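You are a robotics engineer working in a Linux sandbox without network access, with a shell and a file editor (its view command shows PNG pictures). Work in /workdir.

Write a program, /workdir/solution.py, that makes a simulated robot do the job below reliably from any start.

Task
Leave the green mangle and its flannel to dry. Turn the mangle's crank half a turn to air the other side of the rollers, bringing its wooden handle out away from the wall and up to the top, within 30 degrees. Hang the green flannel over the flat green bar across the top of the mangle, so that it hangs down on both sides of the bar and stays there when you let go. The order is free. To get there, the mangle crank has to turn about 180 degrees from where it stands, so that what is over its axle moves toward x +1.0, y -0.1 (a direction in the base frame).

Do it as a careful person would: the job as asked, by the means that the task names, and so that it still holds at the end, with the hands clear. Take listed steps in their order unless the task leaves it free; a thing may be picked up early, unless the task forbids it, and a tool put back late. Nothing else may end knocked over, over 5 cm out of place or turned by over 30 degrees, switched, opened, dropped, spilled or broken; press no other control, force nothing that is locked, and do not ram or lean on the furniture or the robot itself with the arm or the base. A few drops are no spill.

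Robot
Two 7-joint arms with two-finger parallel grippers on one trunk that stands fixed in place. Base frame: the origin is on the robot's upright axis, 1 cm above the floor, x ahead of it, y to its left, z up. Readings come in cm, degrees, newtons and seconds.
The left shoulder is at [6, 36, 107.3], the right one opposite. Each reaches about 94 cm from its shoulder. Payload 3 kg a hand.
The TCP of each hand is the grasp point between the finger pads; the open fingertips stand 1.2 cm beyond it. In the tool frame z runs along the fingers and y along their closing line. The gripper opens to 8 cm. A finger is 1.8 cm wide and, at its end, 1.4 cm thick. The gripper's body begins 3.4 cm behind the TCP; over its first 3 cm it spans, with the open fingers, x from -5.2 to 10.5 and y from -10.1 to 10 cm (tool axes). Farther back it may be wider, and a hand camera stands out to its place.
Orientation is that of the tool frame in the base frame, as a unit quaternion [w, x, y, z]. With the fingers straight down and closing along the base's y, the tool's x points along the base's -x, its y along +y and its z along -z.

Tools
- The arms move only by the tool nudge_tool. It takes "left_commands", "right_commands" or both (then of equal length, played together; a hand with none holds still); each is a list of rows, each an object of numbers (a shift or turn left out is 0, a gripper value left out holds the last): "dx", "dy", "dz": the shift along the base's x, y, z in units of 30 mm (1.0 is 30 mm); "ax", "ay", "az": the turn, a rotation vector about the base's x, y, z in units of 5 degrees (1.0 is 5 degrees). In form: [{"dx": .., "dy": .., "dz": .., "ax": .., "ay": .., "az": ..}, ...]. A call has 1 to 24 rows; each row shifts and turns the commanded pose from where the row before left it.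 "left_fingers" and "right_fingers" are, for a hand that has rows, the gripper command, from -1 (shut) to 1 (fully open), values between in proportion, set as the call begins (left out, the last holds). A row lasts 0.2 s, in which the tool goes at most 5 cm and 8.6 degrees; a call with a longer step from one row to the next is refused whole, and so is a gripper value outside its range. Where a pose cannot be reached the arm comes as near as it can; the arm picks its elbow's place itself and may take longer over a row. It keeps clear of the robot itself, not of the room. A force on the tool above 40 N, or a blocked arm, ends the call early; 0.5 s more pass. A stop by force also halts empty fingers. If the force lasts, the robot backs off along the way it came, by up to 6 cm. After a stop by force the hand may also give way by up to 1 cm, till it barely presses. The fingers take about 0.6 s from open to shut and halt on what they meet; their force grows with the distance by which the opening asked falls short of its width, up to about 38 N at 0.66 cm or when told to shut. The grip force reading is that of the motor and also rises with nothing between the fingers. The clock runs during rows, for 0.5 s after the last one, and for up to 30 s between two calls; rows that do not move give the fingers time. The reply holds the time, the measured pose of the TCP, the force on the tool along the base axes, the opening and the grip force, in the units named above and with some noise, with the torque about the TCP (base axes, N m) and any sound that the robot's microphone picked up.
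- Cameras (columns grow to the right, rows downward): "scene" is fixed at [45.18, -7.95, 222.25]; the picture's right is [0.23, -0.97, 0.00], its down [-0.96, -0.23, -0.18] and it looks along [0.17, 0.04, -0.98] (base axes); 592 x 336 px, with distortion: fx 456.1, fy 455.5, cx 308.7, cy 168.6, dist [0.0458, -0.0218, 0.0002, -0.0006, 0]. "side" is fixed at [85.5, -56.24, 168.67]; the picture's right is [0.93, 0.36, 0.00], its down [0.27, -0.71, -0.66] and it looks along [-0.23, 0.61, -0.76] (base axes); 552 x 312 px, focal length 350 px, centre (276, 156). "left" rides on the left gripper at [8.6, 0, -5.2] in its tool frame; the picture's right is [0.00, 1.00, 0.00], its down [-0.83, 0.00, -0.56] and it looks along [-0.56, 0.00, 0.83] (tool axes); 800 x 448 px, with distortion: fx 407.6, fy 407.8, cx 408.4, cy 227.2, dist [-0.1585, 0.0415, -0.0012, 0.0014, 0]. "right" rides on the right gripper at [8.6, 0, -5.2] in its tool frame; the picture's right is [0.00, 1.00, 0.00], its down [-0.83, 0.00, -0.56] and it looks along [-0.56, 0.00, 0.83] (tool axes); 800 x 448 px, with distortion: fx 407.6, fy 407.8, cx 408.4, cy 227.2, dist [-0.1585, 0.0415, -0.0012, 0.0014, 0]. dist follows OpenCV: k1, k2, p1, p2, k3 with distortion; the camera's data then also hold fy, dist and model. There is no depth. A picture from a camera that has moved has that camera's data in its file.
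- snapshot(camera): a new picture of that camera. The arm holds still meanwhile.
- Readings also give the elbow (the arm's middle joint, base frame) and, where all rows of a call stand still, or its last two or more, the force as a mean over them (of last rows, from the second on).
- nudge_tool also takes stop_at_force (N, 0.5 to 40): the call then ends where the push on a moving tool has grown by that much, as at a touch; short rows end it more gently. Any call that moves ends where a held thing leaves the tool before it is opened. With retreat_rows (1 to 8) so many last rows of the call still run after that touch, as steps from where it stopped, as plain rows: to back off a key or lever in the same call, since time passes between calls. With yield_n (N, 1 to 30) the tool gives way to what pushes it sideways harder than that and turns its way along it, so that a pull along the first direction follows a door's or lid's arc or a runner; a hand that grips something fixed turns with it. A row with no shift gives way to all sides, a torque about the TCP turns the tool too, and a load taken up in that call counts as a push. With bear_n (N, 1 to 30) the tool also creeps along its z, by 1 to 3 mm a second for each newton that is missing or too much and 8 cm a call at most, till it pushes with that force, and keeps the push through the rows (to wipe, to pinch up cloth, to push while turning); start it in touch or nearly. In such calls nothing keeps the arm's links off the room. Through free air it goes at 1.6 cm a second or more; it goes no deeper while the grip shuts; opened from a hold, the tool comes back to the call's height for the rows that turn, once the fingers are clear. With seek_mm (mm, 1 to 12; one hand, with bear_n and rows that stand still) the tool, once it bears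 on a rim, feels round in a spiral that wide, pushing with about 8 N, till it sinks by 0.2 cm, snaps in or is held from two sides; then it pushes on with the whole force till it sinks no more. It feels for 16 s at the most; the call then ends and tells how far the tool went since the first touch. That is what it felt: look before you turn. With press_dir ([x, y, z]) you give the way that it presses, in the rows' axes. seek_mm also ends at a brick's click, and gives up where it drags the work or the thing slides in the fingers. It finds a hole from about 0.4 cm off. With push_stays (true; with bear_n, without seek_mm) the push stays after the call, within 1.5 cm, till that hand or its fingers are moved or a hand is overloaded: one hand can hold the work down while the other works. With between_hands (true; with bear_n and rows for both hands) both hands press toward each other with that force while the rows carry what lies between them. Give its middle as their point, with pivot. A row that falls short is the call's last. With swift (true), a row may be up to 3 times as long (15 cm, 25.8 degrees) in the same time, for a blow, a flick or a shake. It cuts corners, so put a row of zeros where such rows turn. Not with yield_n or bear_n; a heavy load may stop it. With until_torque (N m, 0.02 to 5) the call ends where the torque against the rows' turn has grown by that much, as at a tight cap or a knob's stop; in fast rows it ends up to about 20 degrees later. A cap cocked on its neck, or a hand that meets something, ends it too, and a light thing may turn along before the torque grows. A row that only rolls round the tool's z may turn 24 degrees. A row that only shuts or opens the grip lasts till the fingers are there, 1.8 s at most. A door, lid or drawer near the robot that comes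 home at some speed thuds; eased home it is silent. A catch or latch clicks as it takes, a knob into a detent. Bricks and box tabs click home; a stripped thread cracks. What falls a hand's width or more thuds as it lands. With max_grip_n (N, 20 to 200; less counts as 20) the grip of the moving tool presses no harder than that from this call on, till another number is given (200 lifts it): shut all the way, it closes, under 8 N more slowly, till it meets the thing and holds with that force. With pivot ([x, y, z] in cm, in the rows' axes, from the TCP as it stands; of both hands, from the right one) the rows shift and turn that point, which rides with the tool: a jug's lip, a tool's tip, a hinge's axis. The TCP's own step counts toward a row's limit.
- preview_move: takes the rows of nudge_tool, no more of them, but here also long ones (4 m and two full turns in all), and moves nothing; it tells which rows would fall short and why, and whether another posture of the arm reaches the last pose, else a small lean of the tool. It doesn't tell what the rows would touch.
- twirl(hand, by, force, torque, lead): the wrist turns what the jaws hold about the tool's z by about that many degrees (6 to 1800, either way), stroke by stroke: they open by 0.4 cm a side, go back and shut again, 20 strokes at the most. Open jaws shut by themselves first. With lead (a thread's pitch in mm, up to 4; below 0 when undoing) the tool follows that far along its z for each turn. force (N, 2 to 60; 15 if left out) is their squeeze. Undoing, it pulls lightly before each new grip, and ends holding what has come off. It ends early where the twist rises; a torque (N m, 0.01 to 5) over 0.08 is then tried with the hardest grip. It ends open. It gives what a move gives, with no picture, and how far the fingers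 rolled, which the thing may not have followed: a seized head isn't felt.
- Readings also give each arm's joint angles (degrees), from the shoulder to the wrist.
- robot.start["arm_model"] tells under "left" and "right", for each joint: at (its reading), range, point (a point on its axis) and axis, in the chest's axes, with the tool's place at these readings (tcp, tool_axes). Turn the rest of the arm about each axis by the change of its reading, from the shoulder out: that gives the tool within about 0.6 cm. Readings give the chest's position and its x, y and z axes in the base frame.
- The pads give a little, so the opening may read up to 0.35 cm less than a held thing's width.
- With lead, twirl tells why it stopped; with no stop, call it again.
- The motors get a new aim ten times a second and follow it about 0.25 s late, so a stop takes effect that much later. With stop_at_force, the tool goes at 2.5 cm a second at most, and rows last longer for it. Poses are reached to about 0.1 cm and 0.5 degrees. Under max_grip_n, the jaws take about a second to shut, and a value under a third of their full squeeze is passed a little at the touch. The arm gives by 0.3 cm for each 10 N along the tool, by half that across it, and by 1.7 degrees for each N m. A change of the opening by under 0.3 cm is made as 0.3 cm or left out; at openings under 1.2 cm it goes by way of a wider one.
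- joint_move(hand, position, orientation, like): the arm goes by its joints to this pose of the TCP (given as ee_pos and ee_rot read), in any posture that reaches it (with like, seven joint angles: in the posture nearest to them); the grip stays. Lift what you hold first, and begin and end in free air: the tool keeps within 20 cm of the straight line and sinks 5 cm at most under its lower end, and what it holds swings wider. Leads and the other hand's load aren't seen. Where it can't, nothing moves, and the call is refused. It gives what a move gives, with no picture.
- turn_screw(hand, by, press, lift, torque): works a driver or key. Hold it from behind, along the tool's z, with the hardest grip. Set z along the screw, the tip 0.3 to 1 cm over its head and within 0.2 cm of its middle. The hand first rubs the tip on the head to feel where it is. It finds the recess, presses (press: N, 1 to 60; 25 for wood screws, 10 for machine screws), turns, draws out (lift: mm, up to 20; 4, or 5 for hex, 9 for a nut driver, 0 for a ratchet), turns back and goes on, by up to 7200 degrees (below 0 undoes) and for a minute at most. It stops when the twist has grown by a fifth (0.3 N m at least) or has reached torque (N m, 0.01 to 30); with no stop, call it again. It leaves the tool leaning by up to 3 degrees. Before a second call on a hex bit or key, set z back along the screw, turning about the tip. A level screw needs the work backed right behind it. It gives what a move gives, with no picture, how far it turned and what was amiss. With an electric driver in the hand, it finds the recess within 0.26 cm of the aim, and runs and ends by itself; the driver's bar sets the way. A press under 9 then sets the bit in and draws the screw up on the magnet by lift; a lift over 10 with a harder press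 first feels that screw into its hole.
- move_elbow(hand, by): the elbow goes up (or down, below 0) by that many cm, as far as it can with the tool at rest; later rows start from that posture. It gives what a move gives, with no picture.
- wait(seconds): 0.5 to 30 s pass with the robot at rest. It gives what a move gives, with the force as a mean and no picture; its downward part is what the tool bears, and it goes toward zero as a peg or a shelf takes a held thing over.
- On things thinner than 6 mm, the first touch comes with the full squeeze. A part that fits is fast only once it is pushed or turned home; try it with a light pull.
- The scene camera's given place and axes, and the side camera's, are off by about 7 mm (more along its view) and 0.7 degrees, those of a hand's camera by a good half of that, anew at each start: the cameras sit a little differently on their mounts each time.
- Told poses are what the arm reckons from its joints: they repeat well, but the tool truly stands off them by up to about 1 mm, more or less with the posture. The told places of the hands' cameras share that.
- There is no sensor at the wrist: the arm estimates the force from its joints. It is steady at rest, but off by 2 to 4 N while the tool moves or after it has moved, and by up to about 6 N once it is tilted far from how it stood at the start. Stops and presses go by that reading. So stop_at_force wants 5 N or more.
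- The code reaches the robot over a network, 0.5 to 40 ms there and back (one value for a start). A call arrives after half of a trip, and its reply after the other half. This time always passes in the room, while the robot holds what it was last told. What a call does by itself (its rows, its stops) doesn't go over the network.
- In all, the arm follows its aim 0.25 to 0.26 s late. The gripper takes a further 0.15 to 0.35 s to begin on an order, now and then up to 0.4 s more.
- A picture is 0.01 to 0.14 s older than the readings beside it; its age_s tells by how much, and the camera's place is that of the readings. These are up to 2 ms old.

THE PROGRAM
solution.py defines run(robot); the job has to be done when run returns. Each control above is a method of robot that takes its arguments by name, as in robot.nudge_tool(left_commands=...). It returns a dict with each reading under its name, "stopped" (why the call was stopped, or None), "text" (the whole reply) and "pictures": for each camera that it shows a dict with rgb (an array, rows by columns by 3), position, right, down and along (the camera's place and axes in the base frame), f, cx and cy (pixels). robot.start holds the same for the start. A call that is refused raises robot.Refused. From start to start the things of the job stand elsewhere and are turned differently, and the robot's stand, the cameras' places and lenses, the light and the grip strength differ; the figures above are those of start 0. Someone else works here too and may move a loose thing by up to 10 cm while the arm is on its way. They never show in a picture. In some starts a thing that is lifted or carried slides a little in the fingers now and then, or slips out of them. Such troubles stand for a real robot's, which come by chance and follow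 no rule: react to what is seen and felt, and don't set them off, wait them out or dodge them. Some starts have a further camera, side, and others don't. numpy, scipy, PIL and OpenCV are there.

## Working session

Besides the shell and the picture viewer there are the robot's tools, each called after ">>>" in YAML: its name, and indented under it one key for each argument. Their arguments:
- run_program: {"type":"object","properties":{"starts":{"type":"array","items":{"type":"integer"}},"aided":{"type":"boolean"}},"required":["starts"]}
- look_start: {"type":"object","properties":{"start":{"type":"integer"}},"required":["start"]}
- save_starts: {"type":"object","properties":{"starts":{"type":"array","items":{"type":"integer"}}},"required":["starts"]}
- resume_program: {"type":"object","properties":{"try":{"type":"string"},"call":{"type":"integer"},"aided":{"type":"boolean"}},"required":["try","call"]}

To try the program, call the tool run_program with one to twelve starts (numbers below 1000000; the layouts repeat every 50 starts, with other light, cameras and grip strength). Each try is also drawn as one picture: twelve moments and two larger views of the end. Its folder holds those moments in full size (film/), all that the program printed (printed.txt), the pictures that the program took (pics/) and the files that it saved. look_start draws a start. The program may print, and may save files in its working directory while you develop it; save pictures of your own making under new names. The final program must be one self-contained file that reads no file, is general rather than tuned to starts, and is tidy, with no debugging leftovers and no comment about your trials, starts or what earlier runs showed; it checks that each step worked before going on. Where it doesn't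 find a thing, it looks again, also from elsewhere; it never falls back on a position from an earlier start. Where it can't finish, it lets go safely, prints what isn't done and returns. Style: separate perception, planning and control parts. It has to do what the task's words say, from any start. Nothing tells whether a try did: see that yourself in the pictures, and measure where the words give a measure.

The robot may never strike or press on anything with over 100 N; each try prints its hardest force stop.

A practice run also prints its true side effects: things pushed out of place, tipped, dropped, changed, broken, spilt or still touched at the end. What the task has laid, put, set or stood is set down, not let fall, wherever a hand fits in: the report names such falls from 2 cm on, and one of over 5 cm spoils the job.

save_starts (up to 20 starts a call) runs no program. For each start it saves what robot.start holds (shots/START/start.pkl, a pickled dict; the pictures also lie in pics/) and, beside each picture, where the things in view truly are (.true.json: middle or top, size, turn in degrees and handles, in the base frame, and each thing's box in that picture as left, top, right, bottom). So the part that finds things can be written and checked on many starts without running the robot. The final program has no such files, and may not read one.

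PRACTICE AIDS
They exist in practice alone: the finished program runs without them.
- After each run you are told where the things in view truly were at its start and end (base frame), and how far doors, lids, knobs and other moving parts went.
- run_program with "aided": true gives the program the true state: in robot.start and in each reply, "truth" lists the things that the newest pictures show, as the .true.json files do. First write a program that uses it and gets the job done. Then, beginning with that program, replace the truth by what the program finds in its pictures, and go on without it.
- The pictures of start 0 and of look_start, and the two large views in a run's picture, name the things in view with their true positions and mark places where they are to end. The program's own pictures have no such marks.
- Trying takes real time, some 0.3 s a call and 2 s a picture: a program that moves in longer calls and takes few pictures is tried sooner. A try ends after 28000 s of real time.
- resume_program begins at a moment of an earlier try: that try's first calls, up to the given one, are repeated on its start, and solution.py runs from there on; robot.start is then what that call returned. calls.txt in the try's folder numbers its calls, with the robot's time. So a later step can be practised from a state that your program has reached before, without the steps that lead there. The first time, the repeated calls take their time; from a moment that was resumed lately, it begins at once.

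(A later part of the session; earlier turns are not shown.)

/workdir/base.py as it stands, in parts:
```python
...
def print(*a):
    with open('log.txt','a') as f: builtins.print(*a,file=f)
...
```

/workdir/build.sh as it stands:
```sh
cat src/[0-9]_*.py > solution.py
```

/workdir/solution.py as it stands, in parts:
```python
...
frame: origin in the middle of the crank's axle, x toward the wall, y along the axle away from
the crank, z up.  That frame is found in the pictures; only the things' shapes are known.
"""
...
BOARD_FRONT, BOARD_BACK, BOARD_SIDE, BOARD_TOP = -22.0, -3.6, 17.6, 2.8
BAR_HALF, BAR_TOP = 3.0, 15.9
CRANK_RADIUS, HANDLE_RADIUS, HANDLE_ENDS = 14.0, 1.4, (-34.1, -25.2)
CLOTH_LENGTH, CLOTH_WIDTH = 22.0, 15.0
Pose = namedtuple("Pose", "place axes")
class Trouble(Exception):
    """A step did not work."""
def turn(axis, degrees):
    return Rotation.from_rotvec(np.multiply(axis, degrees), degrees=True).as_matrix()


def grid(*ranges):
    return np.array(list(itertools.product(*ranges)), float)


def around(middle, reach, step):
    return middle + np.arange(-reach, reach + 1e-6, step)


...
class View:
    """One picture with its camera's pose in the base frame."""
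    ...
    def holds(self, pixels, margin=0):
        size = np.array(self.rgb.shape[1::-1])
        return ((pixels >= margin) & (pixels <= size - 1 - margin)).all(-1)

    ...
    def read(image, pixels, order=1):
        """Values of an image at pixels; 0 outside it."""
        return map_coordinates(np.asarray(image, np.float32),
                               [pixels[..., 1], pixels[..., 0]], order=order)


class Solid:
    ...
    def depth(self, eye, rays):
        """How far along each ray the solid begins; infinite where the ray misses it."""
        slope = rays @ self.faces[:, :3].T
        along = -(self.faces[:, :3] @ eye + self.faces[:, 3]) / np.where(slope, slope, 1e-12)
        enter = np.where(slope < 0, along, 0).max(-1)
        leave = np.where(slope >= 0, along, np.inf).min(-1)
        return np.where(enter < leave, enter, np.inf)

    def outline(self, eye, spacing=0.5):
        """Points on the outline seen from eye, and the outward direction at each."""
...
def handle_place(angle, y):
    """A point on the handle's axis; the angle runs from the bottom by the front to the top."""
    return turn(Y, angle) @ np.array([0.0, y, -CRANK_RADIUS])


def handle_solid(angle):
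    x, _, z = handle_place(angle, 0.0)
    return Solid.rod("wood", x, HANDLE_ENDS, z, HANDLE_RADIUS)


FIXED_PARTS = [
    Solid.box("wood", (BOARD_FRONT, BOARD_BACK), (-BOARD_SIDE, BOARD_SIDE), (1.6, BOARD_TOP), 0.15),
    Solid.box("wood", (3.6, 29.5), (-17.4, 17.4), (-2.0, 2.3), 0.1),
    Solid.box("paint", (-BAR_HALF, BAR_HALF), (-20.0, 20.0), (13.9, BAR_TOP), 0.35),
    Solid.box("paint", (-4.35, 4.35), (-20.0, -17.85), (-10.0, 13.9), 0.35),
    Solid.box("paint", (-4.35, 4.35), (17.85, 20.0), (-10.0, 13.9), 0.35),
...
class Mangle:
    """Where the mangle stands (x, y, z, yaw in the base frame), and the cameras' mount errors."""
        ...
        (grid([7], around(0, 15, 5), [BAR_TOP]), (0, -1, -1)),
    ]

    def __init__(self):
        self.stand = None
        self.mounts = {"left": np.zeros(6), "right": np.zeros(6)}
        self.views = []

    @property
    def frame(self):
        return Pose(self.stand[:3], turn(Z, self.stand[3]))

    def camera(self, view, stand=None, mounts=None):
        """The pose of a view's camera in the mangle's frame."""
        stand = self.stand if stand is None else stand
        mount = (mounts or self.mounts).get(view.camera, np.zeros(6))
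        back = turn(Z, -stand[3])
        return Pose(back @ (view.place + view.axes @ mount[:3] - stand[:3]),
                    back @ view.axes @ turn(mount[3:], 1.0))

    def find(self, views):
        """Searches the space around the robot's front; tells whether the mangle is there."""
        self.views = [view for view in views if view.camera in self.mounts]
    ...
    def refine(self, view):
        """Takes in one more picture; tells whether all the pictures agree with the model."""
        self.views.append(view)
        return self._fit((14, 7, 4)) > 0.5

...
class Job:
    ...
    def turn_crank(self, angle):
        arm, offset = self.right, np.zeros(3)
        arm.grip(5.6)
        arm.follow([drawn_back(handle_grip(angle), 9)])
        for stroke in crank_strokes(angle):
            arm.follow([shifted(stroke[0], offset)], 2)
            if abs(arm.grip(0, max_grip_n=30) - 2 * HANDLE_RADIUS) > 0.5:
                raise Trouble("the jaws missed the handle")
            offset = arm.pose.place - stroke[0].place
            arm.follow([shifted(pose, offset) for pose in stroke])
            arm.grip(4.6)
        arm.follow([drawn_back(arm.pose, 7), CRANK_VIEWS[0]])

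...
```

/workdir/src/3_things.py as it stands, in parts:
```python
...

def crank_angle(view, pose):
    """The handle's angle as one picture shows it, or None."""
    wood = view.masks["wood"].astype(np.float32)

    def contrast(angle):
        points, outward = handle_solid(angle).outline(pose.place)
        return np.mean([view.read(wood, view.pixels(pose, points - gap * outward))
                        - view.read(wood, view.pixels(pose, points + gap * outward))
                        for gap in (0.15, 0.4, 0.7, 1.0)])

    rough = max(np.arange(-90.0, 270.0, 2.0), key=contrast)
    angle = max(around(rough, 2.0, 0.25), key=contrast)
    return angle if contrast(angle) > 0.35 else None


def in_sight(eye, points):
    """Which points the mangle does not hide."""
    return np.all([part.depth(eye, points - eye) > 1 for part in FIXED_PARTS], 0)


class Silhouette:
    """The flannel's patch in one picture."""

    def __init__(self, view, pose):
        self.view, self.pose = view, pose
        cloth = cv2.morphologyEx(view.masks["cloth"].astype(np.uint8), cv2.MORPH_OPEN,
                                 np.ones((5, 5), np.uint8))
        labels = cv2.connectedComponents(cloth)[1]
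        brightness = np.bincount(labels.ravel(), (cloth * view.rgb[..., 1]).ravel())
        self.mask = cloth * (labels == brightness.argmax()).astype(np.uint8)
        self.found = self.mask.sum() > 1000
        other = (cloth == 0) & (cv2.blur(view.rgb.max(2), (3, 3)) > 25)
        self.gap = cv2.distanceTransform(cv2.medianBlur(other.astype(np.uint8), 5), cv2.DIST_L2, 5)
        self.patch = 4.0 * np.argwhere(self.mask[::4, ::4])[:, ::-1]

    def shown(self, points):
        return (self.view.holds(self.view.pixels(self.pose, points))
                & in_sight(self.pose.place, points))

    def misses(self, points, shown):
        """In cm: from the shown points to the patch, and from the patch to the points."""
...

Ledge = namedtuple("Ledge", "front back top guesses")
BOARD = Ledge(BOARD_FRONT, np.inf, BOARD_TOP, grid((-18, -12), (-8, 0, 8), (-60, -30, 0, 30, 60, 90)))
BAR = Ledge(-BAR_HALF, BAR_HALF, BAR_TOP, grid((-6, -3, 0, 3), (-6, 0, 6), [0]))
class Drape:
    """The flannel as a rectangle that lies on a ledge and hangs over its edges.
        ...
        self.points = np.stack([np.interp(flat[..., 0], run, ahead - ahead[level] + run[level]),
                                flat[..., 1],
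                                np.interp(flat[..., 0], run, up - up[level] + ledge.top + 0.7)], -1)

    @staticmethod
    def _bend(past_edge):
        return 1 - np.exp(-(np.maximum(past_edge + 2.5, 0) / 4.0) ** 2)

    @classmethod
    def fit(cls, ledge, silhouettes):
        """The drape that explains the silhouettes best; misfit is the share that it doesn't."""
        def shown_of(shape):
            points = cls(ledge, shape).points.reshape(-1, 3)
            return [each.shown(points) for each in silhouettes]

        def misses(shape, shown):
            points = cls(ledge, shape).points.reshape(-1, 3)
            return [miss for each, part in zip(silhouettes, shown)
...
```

View /workdir/v/m.png

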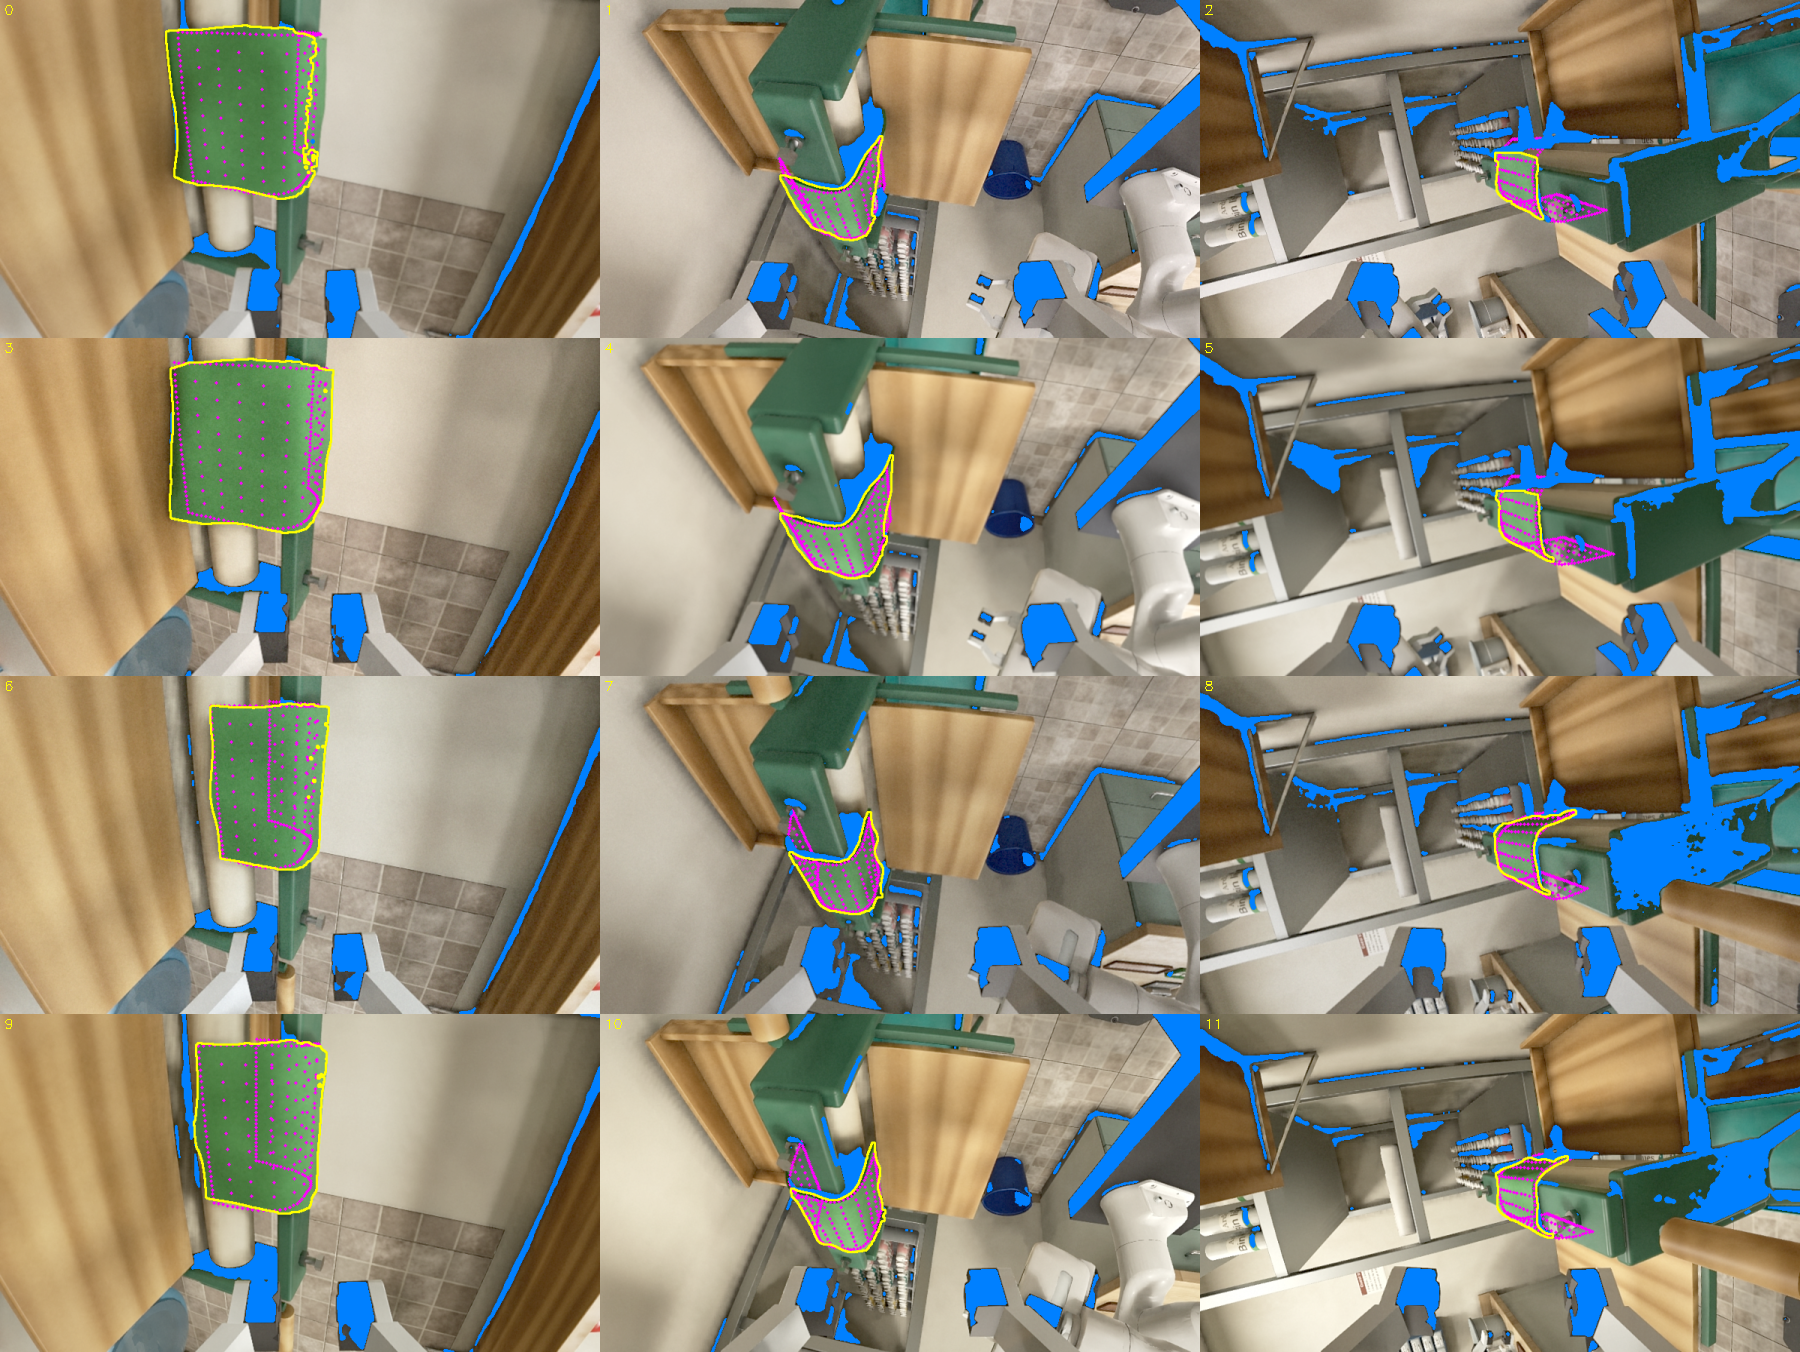

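```bash
cd /workdir && cp -r src src_old && python - <<'E'
s=open('src/3_things.py').read()
a=s.index('def crank_angle');b=s.index('Ledge = namedtuple')
s=s[:a]+'''def crank_angle(view, pose):
    """The handle's angle as one picture shows it, or None."""
    wood = view.masks["wood"].astype(np.float32)

    def contrast(angle):
        points, outward = handle_solid(angle).outline(pose.place)
        if not view.holds(view.pixels(pose, points)).all():
            return 0.0
        return np.mean([view.read(wood, view.pixels(pose, points - gap * outward))
                        - view.read(wood, view.pixels(pose, points + gap * outward))
                        for gap in (0.15, 0.4, 0.7, 1.0)])

    rough = max(np.arange(-90.0, 270.0, 2.0), key=contrast)
    angle = max(around(rough, 2.0, 0.25), key=contrast)
    return angle if contrast(angle) > 0.4 else None


def in_sight(eye, points):
    """Which points the mangle does not hide."""
    return np.all([part.depth(eye, points - eye) > 1 for part in FIXED_PARTS], 0)


class Silhouette:
    """The flannel's patch in one picture."""

    def __init__(self, view, pose):
        self.view, self.pose = view, pose
        cloth = cv2.medianBlur(view.masks["cloth"].astype(np.uint8), 3)
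        blobs = cv2.morphologyEx(cloth, cv2.MORPH_OPEN, np.ones((5, 5), np.uint8))
        labels = cv2.connectedComponents(blobs)[1]
        largest = np.bincount(labels.ravel(), (blobs * view.rgb[..., 1]).ravel()).argmax()
        self.patch = 4.0 * np.argwhere((blobs * (labels == largest))[::4, ::4])[:, ::-1]
        self.found = len(self.patch) > 60
        self.gap = cv2.distanceTransform(1 - cloth, cv2.DIST_L2, 5)

    def shown(self, points):
        return (self.view.holds(self.view.pixels(self.pose, points))
                & in_sight(self.pose.place, points))

    def misses(self, points, shown):
        """In cm: from the shown points to the patch, and from the patch to the points."""
        pixels = self.view.pixels(self.pose, points)
        scale = np.linalg.norm(points.mean(0) - self.pose.place) / self.view.focal[0]
        return (scale * self.view.read(self.gap, pixels[shown]),
                np.maximum(scale * KDTree(pixels).query(self.patch)[0] - 0.35, 0))

    def length_below(self, place):
        """How far the flannel reaches down from the place where it is held."""
        rays, sight = self.view.rays(self.pose, self.patch), place - self.pose.place
        slopes = rays[:, 2] / np.linalg.norm(rays[:, :2], axis=1)
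        return sight[2] - slopes.min() * (np.linalg.norm(sight[:2]) - 2.0)


'''+s[b:]
s=s.replace('''    @classmethod
    def fit(cls, ledge, silhouettes):''','''    @property
    def credible(self):
        """Whether it agrees with the pictures and has the ledge under it."""
        return self.misfit < 0.4 and np.mean(self.points[..., 2] > self.ledge.top) > 0.15

    @classmethod
    def fit(cls, ledge, silhouettes):''')
s+='''

def find_drape(silhouettes, ledges):
    """The flannel on one of these ledges, or None."""
    silhouettes = [each for each in silhouettes if each.found]
    drapes = [Drape.fit(ledge, silhouettes) for ledge in ledges if len(silhouettes) > 1]
    return min((drape for drape in drapes if drape.credible),
               key=lambda drape: drape.misfit, default=None)
'''
s=s.replace('''BOARD = Ledge(BOARD_FRONT, np.inf, BOARD_TOP, grid((-18, -12), (-8, 0, 8), (-60, -30, 0, 30, 60, 90)))''','''BOARD = Ledge(BOARD_FRONT, np.inf, BOARD_TOP, grid((-17, -12), (-8, 0, 8), range(-60, 91, 30)))''')
open('src/3_things.py','w').write(s)
E
cat > src/4_plan.py <<'E'


# ======================================================================================
# Planning: poses and ways of the hands
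# ======================================================================================

def hand_pose(place, roll, tilt, yaw=0.0, skew=0.0):
    """Fingers down, rolled about themselves, tilted toward the wall and then yawed.

    Skew turns the hand about its closing line, which leaves the pads' plane as it is.
    """
    return Pose(np.array(place, float), turn(Z, yaw) @ turn(Y, -tilt) @ turn(Z, roll)
                @ np.diag([-1.0, 1.0, -1.0]) @ turn(Y, skew))


def shifted(pose, by):
    return Pose(pose.place + by, pose.axes)


def drawn_back(pose, distance):
    return shifted(pose, -distance * pose.axes[:, 2])


def rows_along(pose, way, step):
    """Shifts and turns, one pair a row, that lead from a pose through the way's poses."""
    for goal in way:
        shift = goal.place - pose.place
        twist = Rotation.from_matrix(goal.axes @ pose.axes.T).as_rotvec(degrees=True)
        count = int(max(np.linalg.norm(shift) / step, np.linalg.norm(twist) / 8.0)) + 1
        yield from [(shift / count, twist / count)] * count
        pose = goal


# A hand goes from upright to level by a skewed pose, so that it never lines up with its forearm.
TOP_VIEW = hand_pose((-15, 2, 31), -90, 20, skew=15)
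FRONT_VIEW = hand_pose((-12, 0, 26), 0, 10)
LEFT_LEVELLING = [hand_pose((-19, 3, 27), -90, 48, skew=25), hand_pose((-21, 1, 23), -90, 70, 8)]
SIDE_VIEW = hand_pose((-13, -28, 31), 90, 10, skew=-23)
RIGHT_LEVELLING = [hand_pose((-20, -33, 24), 90, 46, skew=25), hand_pose((-20, -32, 17), 90, 65)]

HandleGrip = namedtuple("HandleGrip", "y roll tilt skew")
Stance = namedtuple("Stance", "crank_side way_to_crank handle_grip side_view rear_view")
FACING = Stance("right", [SIDE_VIEW] + RIGHT_LEVELLING, HandleGrip(-31.0, 90, 73, 0),
                SIDE_VIEW, hand_pose((3.5, -32, 29), 90, 68, 63))
SIDEWAYS = Stance("left", [TOP_VIEW, hand_pose((-12, -40, 24), -90, 28, skew=55)],
                  HandleGrip(-31.8, -90, 45, 55),
                  hand_pose((-18, -32, 27), 90, 50, 38), hand_pose((-9, -30, 29), 90, 62, 25))


def stance_for(right_shoulder):
    """The right hand turns the crank if it reaches all of the handle's arc, else the left one."""
    return FACING if np.linalg.norm(handle_place(0, -31) - right_shoulder) < 92 else SIDEWAYS


def crank_strokes(angle, grip):
    """Arcs that take the handle to the top; it doesn't spin, so the hand turns along with it."""
    ends = np.linspace(angle, 180, int(np.ceil(abs(180 - angle) / 47)) + 1)
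    return [[hand_pose(handle_place(now, grip.y), grip.roll, grip.tilt - now + min(first, last),
                       skew=grip.skew) for now in np.linspace(first, last, 10)]
            for first, last in zip(ends, ends[1:])]


def scooping_ways(drape, shoulder):
    """Ways to take the hem that hangs over the board's edge and to draw it over the bar.

    The lower finger goes in under the hem and raises it along the hem's own arc.  The hand is
    skewed as far as its wrist needs to keep off the shoulder.  None if the hem can't be had so.
    """
    hem_x, hem_y, hem_z = drape.points[0].mean(0)
    spread = drape.length > CLOTH_LENGTH - 3 and abs(drape.width - CLOTH_WIDTH) < 2
    wrists = {skew: drawn_back(hand_pose((hem_x, hem_y, hem_z), -90, 90, drape.yaw, skew), 26)
              for skew in range(0, 50, 5)}
    skews = [skew for skew, wrist in wrists.items()
             if np.linalg.norm((wrist.place - shoulder)[:2]) > 27]
    if not (drape.ledge is BOARD and spread and skews and abs(drape.yaw) < 20 and -2 < hem_z < 1.2):
        return None
    inner_x = min(hem_x + 1.1, BOARD_FRONT - 1.5)
    taking = ((hem_x - 5.0, hem_z + 1.6), (inner_x, hem_z + 1.6), (inner_x - 0.2, hem_z + 2.8),
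              (drape.x - CLOTH_LENGTH / 2 + 1.0, BOARD_TOP + 2.7))
    drawing = (((-20.5, hem_y, 13.5), 85), ((-13, 0, 22), 65), ((-7, 0, 26), 45),
               ((1, 0, 24.5), 38), ((6.4, 0, 19.8), 32))
    return ([hand_pose((x, hem_y, z), -90, 90, drape.yaw, skews[0]) for x, z in taking],
            [hand_pose(place, -90, tilt, 0, skews[0]) for place, tilt in drawing])


def pinching_ways(drape):
    """Where to pinch the flannel up near an end, and the way that draws that end over the bar."""
    middle = np.array([drape.x, drape.y])
    along = turn(Z, drape.yaw)[:2, int(drape.width > drape.length)]
    to_end = along * (max(drape.length, drape.width) / 2 - 4.0)
    spots = np.clip([middle + to_end, middle - to_end],
                    (BOARD_FRONT + 2.5, 4 - BOARD_SIDE), (BOARD_BACK - 6.0, BOARD_SIDE - 4))
    x, y = max(spots, key=lambda spot: abs((spot - middle) @ along) + spot @ (0.1, -0.1))
    taking = (hand_pose((x, y, BOARD_TOP), 0, 0) if drape.ledge is BOARD
              else hand_pose((0, drape.y, BAR_TOP), 0, 25))
    roll = -90 if abs(along[1]) > 0.75 else 0
    drawing = ((-12, 28, 5), (-3, 25, 22), (2, 23, 25), (6.3, 20, 28))
    return taking, [hand_pose((x, 0, z), roll, tilt) for x, z, tilt in drawing]


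def laying_way():
    """Lays what hangs from the hand out along the board."""
    return [hand_pose((-13, y, z), 0, 0) for y, z in ((-6, 26), (-9, 15), (-1, 7), (8, 6))]


def evening_slide(drape):
    """How far the flannel should go over the bar, without ever leaving the front side short."""
    in_front = drape.length / 2 - drape.x
    return np.clip(min(-drape.x, in_front - 9.5), -3.5, 3.5)


def evening_way(drape):
    """Where two fingertips come down on the bar, and where they slide the flannel to."""
    slide = evening_slide(drape)
    return [hand_pose((0.2 + x, drape.y, BAR_TOP), 0, 30) for x in (-slide / 2, slide / 2)]


def spans_bar(drape):
    """Whether the flannel lies across the bar at enough length to hang down on both sides."""
    return drape.ledge is BAR and abs(drape.yaw) < 40 and drape.length > 17


def way_home(pose):
    """Takes the empty left hand from the board or the bar up to its top view."""
    if pose.axes[2, 2] > -0.55:
        clear = drawn_back(pose, 4)
        return [clear, shifted(clear, max(14 - clear.place[2], 0) * Z),
                *LEFT_LEVELLING[::-1], TOP_VIEW]
    return [shifted(pose, (-2, 0, max(26 - pose.place[2], 0))), TOP_VIEW]

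E
cat > src/5_control.py <<'E'

# ======================================================================================
# Control
# ======================================================================================

class Arm:
    """One arm, moved in the mangle's frame.  Its aim, the commanded pose, is in the base frame."""

    def __init__(self, robot, side, mangle):
        self.robot, self.side, self.mangle = robot, side, mangle
        self.reply = robot.start
        self.aim = self._measured()

    @property
    def pose(self):
        (origin, frame), (place, axes) = self.mangle.frame, self._measured()
        return Pose((place - origin) @ frame, frame.T @ axes)

    @property
    def shoulder(self):
        start, (origin, frame) = self.robot.start, self.mangle.frame
        offset = np.dot(start["arm_model"][self.side]["point"][0], start["chest axes"])
        return (start["chest position"] + offset - origin) @ frame

    @property
    def opening(self):
        return self.reply[f"{self.side}_grip_width"]

    @property
    def holds_cloth(self):
        return 0.16 < self.opening < 1.8

    def look(self):
        return View(self.side, self.robot.snapshot(camera=self.side)["pictures"][self.side])

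    def grip(self, opening, **options):
        self._nudge([{"dx": 0.0}], **{f"{self.side}_fingers": opening / 4 - 1}, **options)

    def follow(self, way, step=4.0, **options):
        """Goes through the poses, by at most step cm a row."""
        self._reach([self._in_base(pose) for pose in way], step, **options)

    def turn_aside(self, degrees):
        """Draws in a little and turns its camera another way; this needs no mangle."""
        nearer = shifted(self.aim, -5 * X)
        self._reach([nearer, Pose(nearer.place, turn(Z, degrees) @ nearer.axes)], 2.0)

    def touch(self, pose):
        """Comes down on a pose from above until the fingertips bear on something."""
        self.follow([shifted(pose, (25 - pose.place[2]) * Z), shifted(pose, 6 * Z)], 3.0)
        self._play([self._in_base(shifted(pose, 0.5 * Z))], 1.0, stop_at_force=5)
        self.aim = self._measured()
        if not self.reply["stopped"]:
            raise Trouble("the fingertips met nothing")

    def slide(self, pose):
        """From a touch, wipes with a light push to above a pose."""
        level = (self.pose.place[2] - pose.place[2]) * Z
        self._play([self._in_base(shifted(pose, level))], 0.4, bear_n=4, press_dir=[0, 0, -1])
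        self.aim = self._measured()

    def pinch(self):
        """From a touch, shuts the jaws under a light push."""
        self._nudge([{"dx": 0.0}] * 6, bear_n=5, press_dir=[0, 0, -1],
                    **{f"{self.side}_fingers": -1})
        self.aim = self._measured()

    def _measured(self):
        w, x, y, z = self.reply[f"{self.side}_ee_rot"]
        return Pose(np.array(self.reply[f"{self.side}_ee_pos"], float),
                    Rotation.from_quat([x, y, z, w]).as_matrix())

    def _in_base(self, pose):
        origin, frame = self.mangle.frame
        return Pose(origin + frame @ pose.place, frame @ pose.axes)

    def _reach(self, way, step, **options):
        self._play(way, step, **options)
        self.aim = self._measured()
        if self.reply["stopped"]:
            raise Trouble(self.reply["stopped"])
        if np.linalg.norm(self.aim.place - way[-1].place) > 1.5:
            raise Trouble(f"the {self.side} hand fell short of its aim")
        if "out of reach" not in self.reply["text"]:
            self.aim = way[-1]

    def _play(self, way, step, **options):
        rows = [dict(zip(("dx", "dy", "dz", "ax", "ay", "az"), [*shift / 3, *twist / 5]))
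                for shift, twist in rows_along(self.aim, way, step)]
        for first in range(0, len(rows), 24):
            self._nudge(rows[first:first + 24], **options)
            if self.reply["stopped"] or "out of reach" in self.reply["text"]:
                break

    def _nudge(self, rows, **options):
        try:
            self.reply = self.robot.nudge_tool(**{f"{self.side}_commands": rows}, **options)
        except self.robot.Refused as refusal:
            raise Trouble(f"a move was refused: {refusal}") from refusal

E
cat > src/6_job.py <<'E'

class Job:
    """The crank comes first, as the rollers would drag at the flannel once it hangs by them."""

    def __init__(self, robot):
        self.robot, self.mangle = robot, Mangle()
        self.left, self.right = (Arm(robot, side, self.mangle) for side in ("left", "right"))
        self.stance = None

    def find_mangle(self):
        views = [View(camera, picture) for camera, picture in self.robot.start["pictures"].items()]
        for degrees in (0, 35, -70):
            if degrees:
                self.left.turn_aside(degrees)
                self.right.turn_aside(degrees)
                scene = View("scene", self.robot.snapshot(camera="scene")["pictures"]["scene"])
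                views = [scene, self.left.look(), self.right.look()]
            if self.mangle.find(views):
                self.left.follow([TOP_VIEW], 3.0)
                if self.mangle.refine(self.left.look()):
                    self.stance = stance_for(self.right.shoulder)
                    return
        raise Trouble("the mangle was not found")

    # ---- the crank

    def turn_crank(self):
        arm, way = getattr(self, self.stance.crank_side), self.stance.way_to_crank
        arm.follow(way)
        try:
            for tries_left in range(3, -1, -1):
                angle = self._see_crank(arm, way[-1])
                if abs(angle - 180) < (10 if tries_left else 25):
                    return
                if tries_left:
                    self._attempt(self._wind, arm, angle)
                    arm.grip(5.6)
                    arm.follow([drawn_back(arm.pose, 8), way[-1]])
            raise Trouble(f"the handle stands {abs(angle - 180):.0f} degrees from the top")
        finally:
            arm.follow(way[::-1])

    def _see_crank(self, arm, viewpoint):
        for shift in ((0, 0, 0), (-3, 1, -6), (-5, -3, 4)):
            arm.follow([shifted(viewpoint, shift)])
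            view = arm.look()
            self.mangle.refine(view)
            angle = crank_angle(view, self.mangle.camera(view))
            if angle is not None:
                return angle
        raise Trouble("the crank's handle was not found")

    def _wind(self, arm, angle):
        """Turns stroke by stroke; where the shutting jaws pull the hand, the arc is moved along."""
        strokes, offset = crank_strokes(angle, self.stance.handle_grip), np.zeros(3)
        arm.follow([drawn_back(strokes[0][0], 9)])
        for stroke in strokes:
            arm.grip(5.6 if stroke is strokes[0] else 4.6)
            arm.follow([shifted(stroke[0], offset)], 2.0)
            arm.grip(0, max_grip_n=30)
            if abs(arm.opening - 2 * HANDLE_RADIUS) > 0.5:
                raise Trouble("the jaws missed the handle")
            offset = arm.pose.place - stroke[0].place
            arm.follow([shifted(pose, offset) for pose in stroke])

    # ---- the flannel

    def hang_flannel(self):
        self.right.follow([self.stance.side_view])
        self.mangle.refine(self.right.look())
        for tries_left in range(9, -1, -1):
            drape = self._see_flannel()
            if spans_bar(drape) and abs(evening_slide(drape)) < (1.5 if tries_left else 2.5):
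                return
            if tries_left:
                self._attempt(self._next_step(drape), drape)
                self._let_go()
        raise Trouble("it does not hang down on both sides of the bar")

    def _next_step(self, drape):
        if spans_bar(drape):
            return self._even_out
        return self._hang_by_hem if scooping_ways(drape, self.left.shoulder) else self._hang_by_pinch

    def _see_flannel(self):
        """Looks from above and from the side; unless it lies on the board, from elsewhere too."""
        silhouettes = [self._silhouette(self.left), self._silhouette(self.right)]
        drape = find_drape(silhouettes, (BOARD, BAR))
        if drape is None or drape.ledge is BAR:
            for arm, viewpoint, home in ((self.left, FRONT_VIEW, TOP_VIEW),
                                         (self.right, self.stance.rear_view, self.stance.side_view)):
                self._attempt(arm.follow, [viewpoint])
                silhouettes.append(self._silhouette(arm))
                arm.follow([home])
            drape = find_drape(silhouettes, (BOARD, BAR))
        if drape is None:
            raise Trouble("it is to be seen neither on the board nor on the bar")
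        return drape

    def _hang_by_hem(self, drape):
        arm = self.left
        taking, _ = scooping_ways(drape, arm.shoulder)
        arm.grip(7.0)
        arm.follow(LEFT_LEVELLING + [shifted(taking[0], 12 * Z), taking[0]])
        drape = find_drape([self._silhouette(arm), self._silhouette(self.right)], [BOARD])
        ways = drape and scooping_ways(drape, arm.shoulder)
        if not ways:
            raise Trouble("the flannel's hem no longer hangs over the board's edge")
        taking, drawing = ways
        arm.follow(taking, 1.5)
        arm.grip(0)
        self._carry(drawing)
        arm.grip(2.0)

    def _hang_by_pinch(self, drape):
        arm = self.left
        taking, drawing = pinching_ways(drape)
        arm.grip(5.6)
        arm.touch(taking)
        arm.pinch()
        self._carry([shifted(taking, (-1, 0, 10)), drawing[0]])
        silhouette = self._silhouette(self.right)
        if not silhouette.found or silhouette.length_below(arm.pose.place) < 15:
            raise Trouble("the flannel hangs from the hand too short to go over the bar")
        self._carry(drawing[1:])
        arm.grip(5.0)

    def _even_out(self, drape):
        start, end = evening_way(drape)
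        self.left.grip(np.clip(drape.width - 7, 2.0, 6.0))
        self.left.touch(start)
        self.left.slide(end)

    def _carry(self, way):
        if self.left.holds_cloth:
            self.left.follow(way, 1.8)
        if not self.left.holds_cloth:
            raise Trouble("the flannel is not between the fingers")

    def _let_go(self):
        """Lays down what the left hand still holds, and takes the hand clear."""
        arm = self.left
        if arm.holds_cloth:
            self._attempt(arm.follow, way_home(arm.pose) + laying_way(), 2.0)
        if arm.opening < 1.8:
            arm.grip(4.0)
        arm.follow(way_home(arm.pose), 3.0)

    def _silhouette(self, arm):
        view = arm.look()
        return Silhouette(view, self.mangle.camera(view))

    @staticmethod
    def _attempt(step, *arguments):
        """Runs a step whose outcome is looked at afterwards in any case."""
        try:
            step(*arguments)
        except Trouble as trouble:
            print(f"Looking again: {trouble}")


def run(robot):
    job = Job(robot)
    try:
        job.find_mangle()
    except Trouble as trouble:
        print(f"Neither the crank is turned nor the flannel hung: {trouble}.")
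        return
    for step, thing, state in ((job.turn_crank, "crank's handle", "at the top"),
                               (job.hang_flannel, "flannel", "hung over the bar")):
        try:
            step()
            print(f"The {thing} is {state}.")
        except Trouble as trouble:
            print(f"The {thing} is not {state}: {trouble}.")
E
cat > dbg.py <<'E'

import time as _time
np.set_printoptions(precision=2,suppress=True,linewidth=220)
def LOG(*a):
    with open('log.txt','a') as f: print(*a,file=f)
def _show(s,tag):
    r=s.reply
    if s.mangle.stand is None: return
    ex=[l for l in r['text'].split('\n') if not l.startswith(('left_','right_','chest','time')) and 'allow a turn' not in l and 'stops so far' not in l]
    LOG(tag,s.side,'t',r['time'],'p',s.pose.place,'F',(np.array(r[s.side+'_contact_force'])@s.mangle.frame.axes).round(1),'w',r[s.side+'_grip_width'],'q',np.round(r[s.side+'_joint angles']).astype(int).tolist(),ex or '')
_n=Arm._nudge
def _nudge(s,rows,**k):
    _n(s,rows,**k);_show(s,'N')
Arm._nudge=_nudge
_TF={}
def TRUTH(r,m):
    for x in r.get('truth') or []:
        if x['name']=='mangle crank':
            if not _TF:
                p=np.array(x['pivot']);y=p-x['handles'][0];_TF['f']=np.r_[p,np.degrees(np.arctan2(-y[0],y[1]))]
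            LOG('  T crank',x['now'],'err',(m.stand[:3]-_TF['f'][:3])@m.frame.axes,round(m.stand[3]-_TF['f'][3],2))
    for x in r.get('truth') or []:
        if x['name']=='green flannel' and _TF:
            p,R=_TF['f'][:3],turn(Z,_TF['f'][3])
            LOG('  T flannel',((np.array(x['centre'])-p)@R).round(1),np.round((np.array(x['own_corners'])-p)@R,1).tolist(),'top',round(x['top_z']-p[2],1))
def _look(s):
    r=s.robot.snapshot(camera=s.side)
    if s.mangle.stand is not None:
        if not _TF: TRUTH(s.robot.start,s.mangle)
        TRUTH(r,s.mangle)
    return View(s.side,r['pictures'][s.side])
Arm.look=_look
_f=Drape.fit.__func__
def _fit(c,ledge,*a,**k):
    t=_time.time();D=_f(c,ledge,*a,**k)
    LOG('  D' if D.credible else '  d','bar' if ledge is BAR else 'board',len(a[0]),D.shape.round(1),round(D.misfit,3),D.points[[0,-1]].mean(1).round(1).tolist(),round(_time.time()-t,1));return D
Drape.fit=classmethod(_fit)
_c=crank_angle
def crank_angle(*a):
    r=_c(*a);LOG('  C',r);return r
_l=Silhouette.length_below
def _lb(s,p):
    r=_l(s,p);LOG('  L',round(r,1));return r
Silhouette.length_below=_lb
_mf=Mangle._fit
def _mfit(s,r):
    x=_mf(s,r);LOG('  M',round(x,2),s.stand);return x
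Mangle._fit=_mfit
E
sh build.sh; cat dbg.py >> solution.py; python -c "import solution"; grep -h "out of reach" runs/*/log.txt runs/*/printed.txt | head -3 | cut -c1-600
```

```text
N right t 8.6 p [-18.09 -31.84  10.9 ] F [ 0.5 -2.1  2.2] w 7.99 q [-87, -38, 101, 152, -6, -33, -43] ['right hand out of reach, approached as far as the arm can: row 2 (row 2: joint 6 at its end (1 is at the shoulder); short by 2.0 cm and 1.0 degrees)']
N right t 8.6 p [-17.43 -31.61   9.25] F [-0.6  1.4  0.5] w 8.0 q [-65, -43, 94, 164, 2, -33, -39] ['right hand out of reach, approached as far as the arm can: row 2 (row 2: joint 6 at its end (1 is at the shoulder); short by 0.3 cm and 0.0 degrees)']
N right t 8.3 p [-18.89 -31.84  12.88] F [-3.7  3.6 -0.5] w 7.99 q [-57, -26, 71, 169, 2, -33, -61] ['right hand out of reach, approached as far as the arm can: row 1 (row 1: joint 6 at its end (1 is at the shoulder); short by 0.6 cm and 1.0 degrees)']
```

>>> run_program:
  starts: [29,16,102,352]
  aided: true

```text
start 29: the program ran to its end; ended at 87 s after 49 calls; force stops 0; side effects: none; picture: runs/022_start29/film.png
truly, at the start (base frame, cm): mangle crank middle [80.8, 4.2, 88.8], turned to 0.0 degrees (shut 0.0, open 360.0); green flannel middle [65.5, 8.5, 92.4], its own corners [[55.5, 2.3, 88.6], [74.6, -0.8, 92.8], [77.1, 14.0, 92.8], [56.9, 17.1, 90.1]], 100% lying open; cotton pads pack middle [79.2, 52.5, 124.4], turned -96.0 degrees
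truly, at the end (base frame, cm): mangle crank middle [80.8, 4.2, 90.6], turned to 180.3 degrees (shut 0.0, open 360.0); green flannel middle [81.3, 7.1, 103.1], its own corners [[85.9, -1.8, 100.0], [76.3, 0.4, 97.9], [77.5, 15.0, 98.3], [87.1, 13.1, 99.6]], 53% lying open; mangle top roller middle [81.1, 6.5, 96.1], turned to 180.3 degrees (shut 0.0, open 360.0); cotton pads pack middle [79.2, 52.5, 124.4], turned -96.0 degrees
truly, parts that move: mangle crank turns from 0 (shut) to 360 (open) degrees: 0 at the start, 0 to 180.3 on the way, 180.3 at the end; mangle top roller turns from 0 (shut) to 360 (open) degrees: 0 at the start, 0 to 180.3 on the way, 180.3 at the end; spin dryer lid turns from 0 (shut) to 100 (open) degrees: -0 at the start, -0 to -0 on the way, -0 at the end; spin dryer switch turns from 0 (shut) to 20 (open) degrees: -0 at the start, -0 to -0 on the way, -0 at the end
The crank's handle is at the top.
The flannel is hung over the bar.

start 16: the program ran to its end; ended at 89 s after 50 calls; force stops 0; side effects: none; picture: runs/022_start16/film.png
truly, at the start (base frame, cm): mangle crank middle [70.2, 22.2, 88.7], turned to 0.0 degrees (shut 0.0, open 360.0); green flannel middle [54.3, 23.0, 92.2], its own corners [[45.9, 14.7, 88.5], [65.2, 15.9, 92.7], [64.4, 30.9, 92.7], [44.0, 29.4, 89.9]], 100% lying open; mangle top roller middle [70.0, 24.4, 96.0], turned to 0.0 degrees (shut 0.0, open 360.0); kitchen roll middle [92.1, 24.4, 157.1], turned -88.0 degrees; toilet roll middle [92.5, 8.3, 150.5], turned -78.0 degrees
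truly, at the end (base frame, cm): mangle crank middle [70.2, 22.2, 90.4], turned to 178.0 degrees (shut 0.0, open 360.0); green flannel middle [70.0, 25.3, 102.9], its own corners [[76.5, 17.7, 99.9], [66.6, 17.7, 97.7], [64.5, 32.3, 98.2], [74.3, 32.4, 99.4]], 52% lying open; mangle top roller middle [70.0, 24.4, 96.0], turned to 178.0 degrees (shut 0.0, open 360.0)
truly, parts that move: mangle crank turns from 0 (shut) to 360 (open) degrees: 0 at the start, 0 to 178 on the way, 178 at the end; mangle top roller turns from 0 (shut) to 360 (open) degrees: 0 at the start, 0 to 178 on the way, 178 at the end; spin dryer lid turns from 0 (shut) to 100 (open) degrees: -0 at the start, -0 to -0 on the way, -0 at the end; spin dryer switch turns from 0 (shut) to 20 (open) degrees: -0 at the start, -0 to -0 on the way, -0 at the end
The crank's handle is at the top.
The flannel is hung over the bar.

start 102: the program ran to its end; ended at 230 s after 101 calls; force stops 0; side effects: none; picture: runs/022_start102/film.png
truly, at the start (base frame, cm): mangle crank middle [35.5, 63.7, 87.5], turned to 0.0 degrees (shut 0.0, open 360.0); green flannel middle [23.9, 53.0, 91.0], its own corners [[23.9, 41.1, 87.3], [36.5, 55.8, 91.4], [25.2, 65.7, 91.4], [12.0, 50.1, 88.7]], 100% lying open; toilet roll middle [61.0, 69.9, 149.2], turned -33.0 degrees; kitchen roll middle [49.3, 80.9, 155.8], turned -42.0 degrees; mangle top roller middle [33.7, 65.1, 94.7], turned to 0.0 degrees (shut 0.0, open 360.0); washing-up liquid middle [75.8, 63.2, 155.6], turned -32.0 degrees
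truly, at the end (base frame, cm): mangle crank middle [35.5, 63.7, 89.2], turned to 178.5 degrees (shut 0.0, open 360.0); green flannel middle [20.5, 55.7, 92.6], its own corners [[29.7, 54.5, 91.4], [24.2, 60.6, 92.2], [23.0, 60.5, 91.7], [18.3, 45.8, 91.1]], 52% lying open; mangle top roller middle [33.7, 65.1, 94.7], turned to 178.5 degrees (shut 0.0, open 360.0); mini lotion bottle flip top middle [-4.6, 86.2, 92.2], turned to -0.0 degrees (shut 0.0, open 150.0)
truly, parts that move: mangle crank turns from 0 (shut) to 360 (open) degrees: 0 at the start, 0 to 178.5 on the way, 178.5 at the end; mangle top roller turns from 0 (shut) to 360 (open) degrees: 0 at the start, 0 to 178.5 on the way, 178.5 at the end; spin dryer lid turns from 0 (shut) to 100 (open) degrees: -0 at the start, -0 to -0 on the way, -0 at the end; spin dryer switch turns from 0 (shut) to 20 (open) degrees: -0 at the start, -0 to -0 on the way, -0 at the end; mini lotion bottle flip top turns from 0 (shut) to 150 (open) degrees: -0 at the start, -0 to -0 on the way, -0 at the end; mini lotion bottle flip top turns from 0 (shut) to 150 (open) degrees: -0 at the start, -0 to -0 on the way, -0 at the end; mini lotion bottle flip top turns from 0 (shut) to 150 (open) degrees: -0 at the start, -0 to -0 on the way, -0 at the end; mini lotion bottle flip top turns from 0 (shut) to 150 (open) degrees: -0 at the start, -0 to -0 on the way, -0 at the end
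The crank's handle is at the top.
Looking again: the flannel hangs from the hand too short to go over the bar
Looking again: the flannel hangs from the hand too short to go over the bar
Looking again: the flannel hangs from the hand too short to go over the bar
Looking again: the flannel hangs from the hand too short to go over the bar
Looking again: the flannel hangs from the hand too short to go over the bar
Looking again: the fingertips met nothing
Looking again: the fingertips met nothing
The flannel is not hung over the bar: the left hand fell short of its aim.

start 352: the program ran to its end; ended at 310 s after 139 calls; force stops 0; side effects: none; picture: runs/022_start352/film.png
truly, at the start (base frame, cm): mangle crank middle [35.5, 63.7, 87.3], turned to 0.0 degrees (shut 0.0, open 360.0); green flannel middle [23.9, 52.9, 90.9], its own corners [[23.9, 41.1, 87.1], [36.5, 55.8, 91.3], [25.2, 65.7, 91.3], [12.0, 50.1, 88.6]], 100% lying open; mangle top roller middle [33.7, 65.1, 94.6], turned to 0.0 degrees (shut 0.0, open 360.0)
truly, at the end (base frame, cm): mangle crank middle [35.5, 63.7, 89.1], turned to 178.7 degrees (shut 0.0, open 360.0); green flannel middle [33.9, 65.3, 101.6], its own corners [[43.0, 64.6, 98.7], [37.0, 57.5, 96.3], [25.4, 66.2, 96.8], [31.7, 73.5, 98.3]], 55% lying open; mangle top roller middle [33.7, 65.1, 94.6], turned to 178.7 degrees (shut 0.0, open 360.0); cotton pads pack middle [-6.5, 87.5, 122.9], turned -37.0 degrees
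truly, parts that move: mangle crank turns from 0 (shut) to 360 (open) degrees: 0 at the start, 0 to 178.7 on the way, 178.7 at the end; mangle top roller turns from 0 (shut) to 360 (open) degrees: 0 at the start, 0 to 178.7 on the way, 178.7 at the end; spin dryer lid turns from 0 (shut) to 100 (open) degrees: -0 at the start, -0 to -0 on the way, -0 at the end; spin dryer switch turns from 0 (shut) to 20 (open) degrees: -0 at the start, -0 to -0 on the way, -0 at the end; mini lotion bottle flip top turns from 0 (shut) to 150 (open) degrees: -0 at the start, -0 to -0 on the way, -0 at the end; mini lotion bottle flip top turns from 0 (shut) to 150 (open) degrees: -0 at the start, -0 to -0 on the way, -0 at the end; mini lotion bottle flip top turns from 0 (shut) to 150 (open) degrees: -0 at the start, -0 to -0 on the way, -0 at the end; mini lotion bottle flip top turns from 0 (shut) to 150 (open) degrees: -0 at the start, -0 to -0 on the way, -0 at the end
The crank's handle is at the top.
Looking again: the flannel hangs from the hand too short to go over the bar
Looking again: the flannel hangs from the hand too short to go over the bar
Looking again: the flannel hangs from the hand too short to go over the bar
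Looking again: the flannel hangs from the hand too short to go over the bar
Looking again: the flannel hangs from the hand too short to go over the bar
Looking again: the fingertips met nothing
Looking again: the fingertips met nothing
The flannel is hung over the bar.
```

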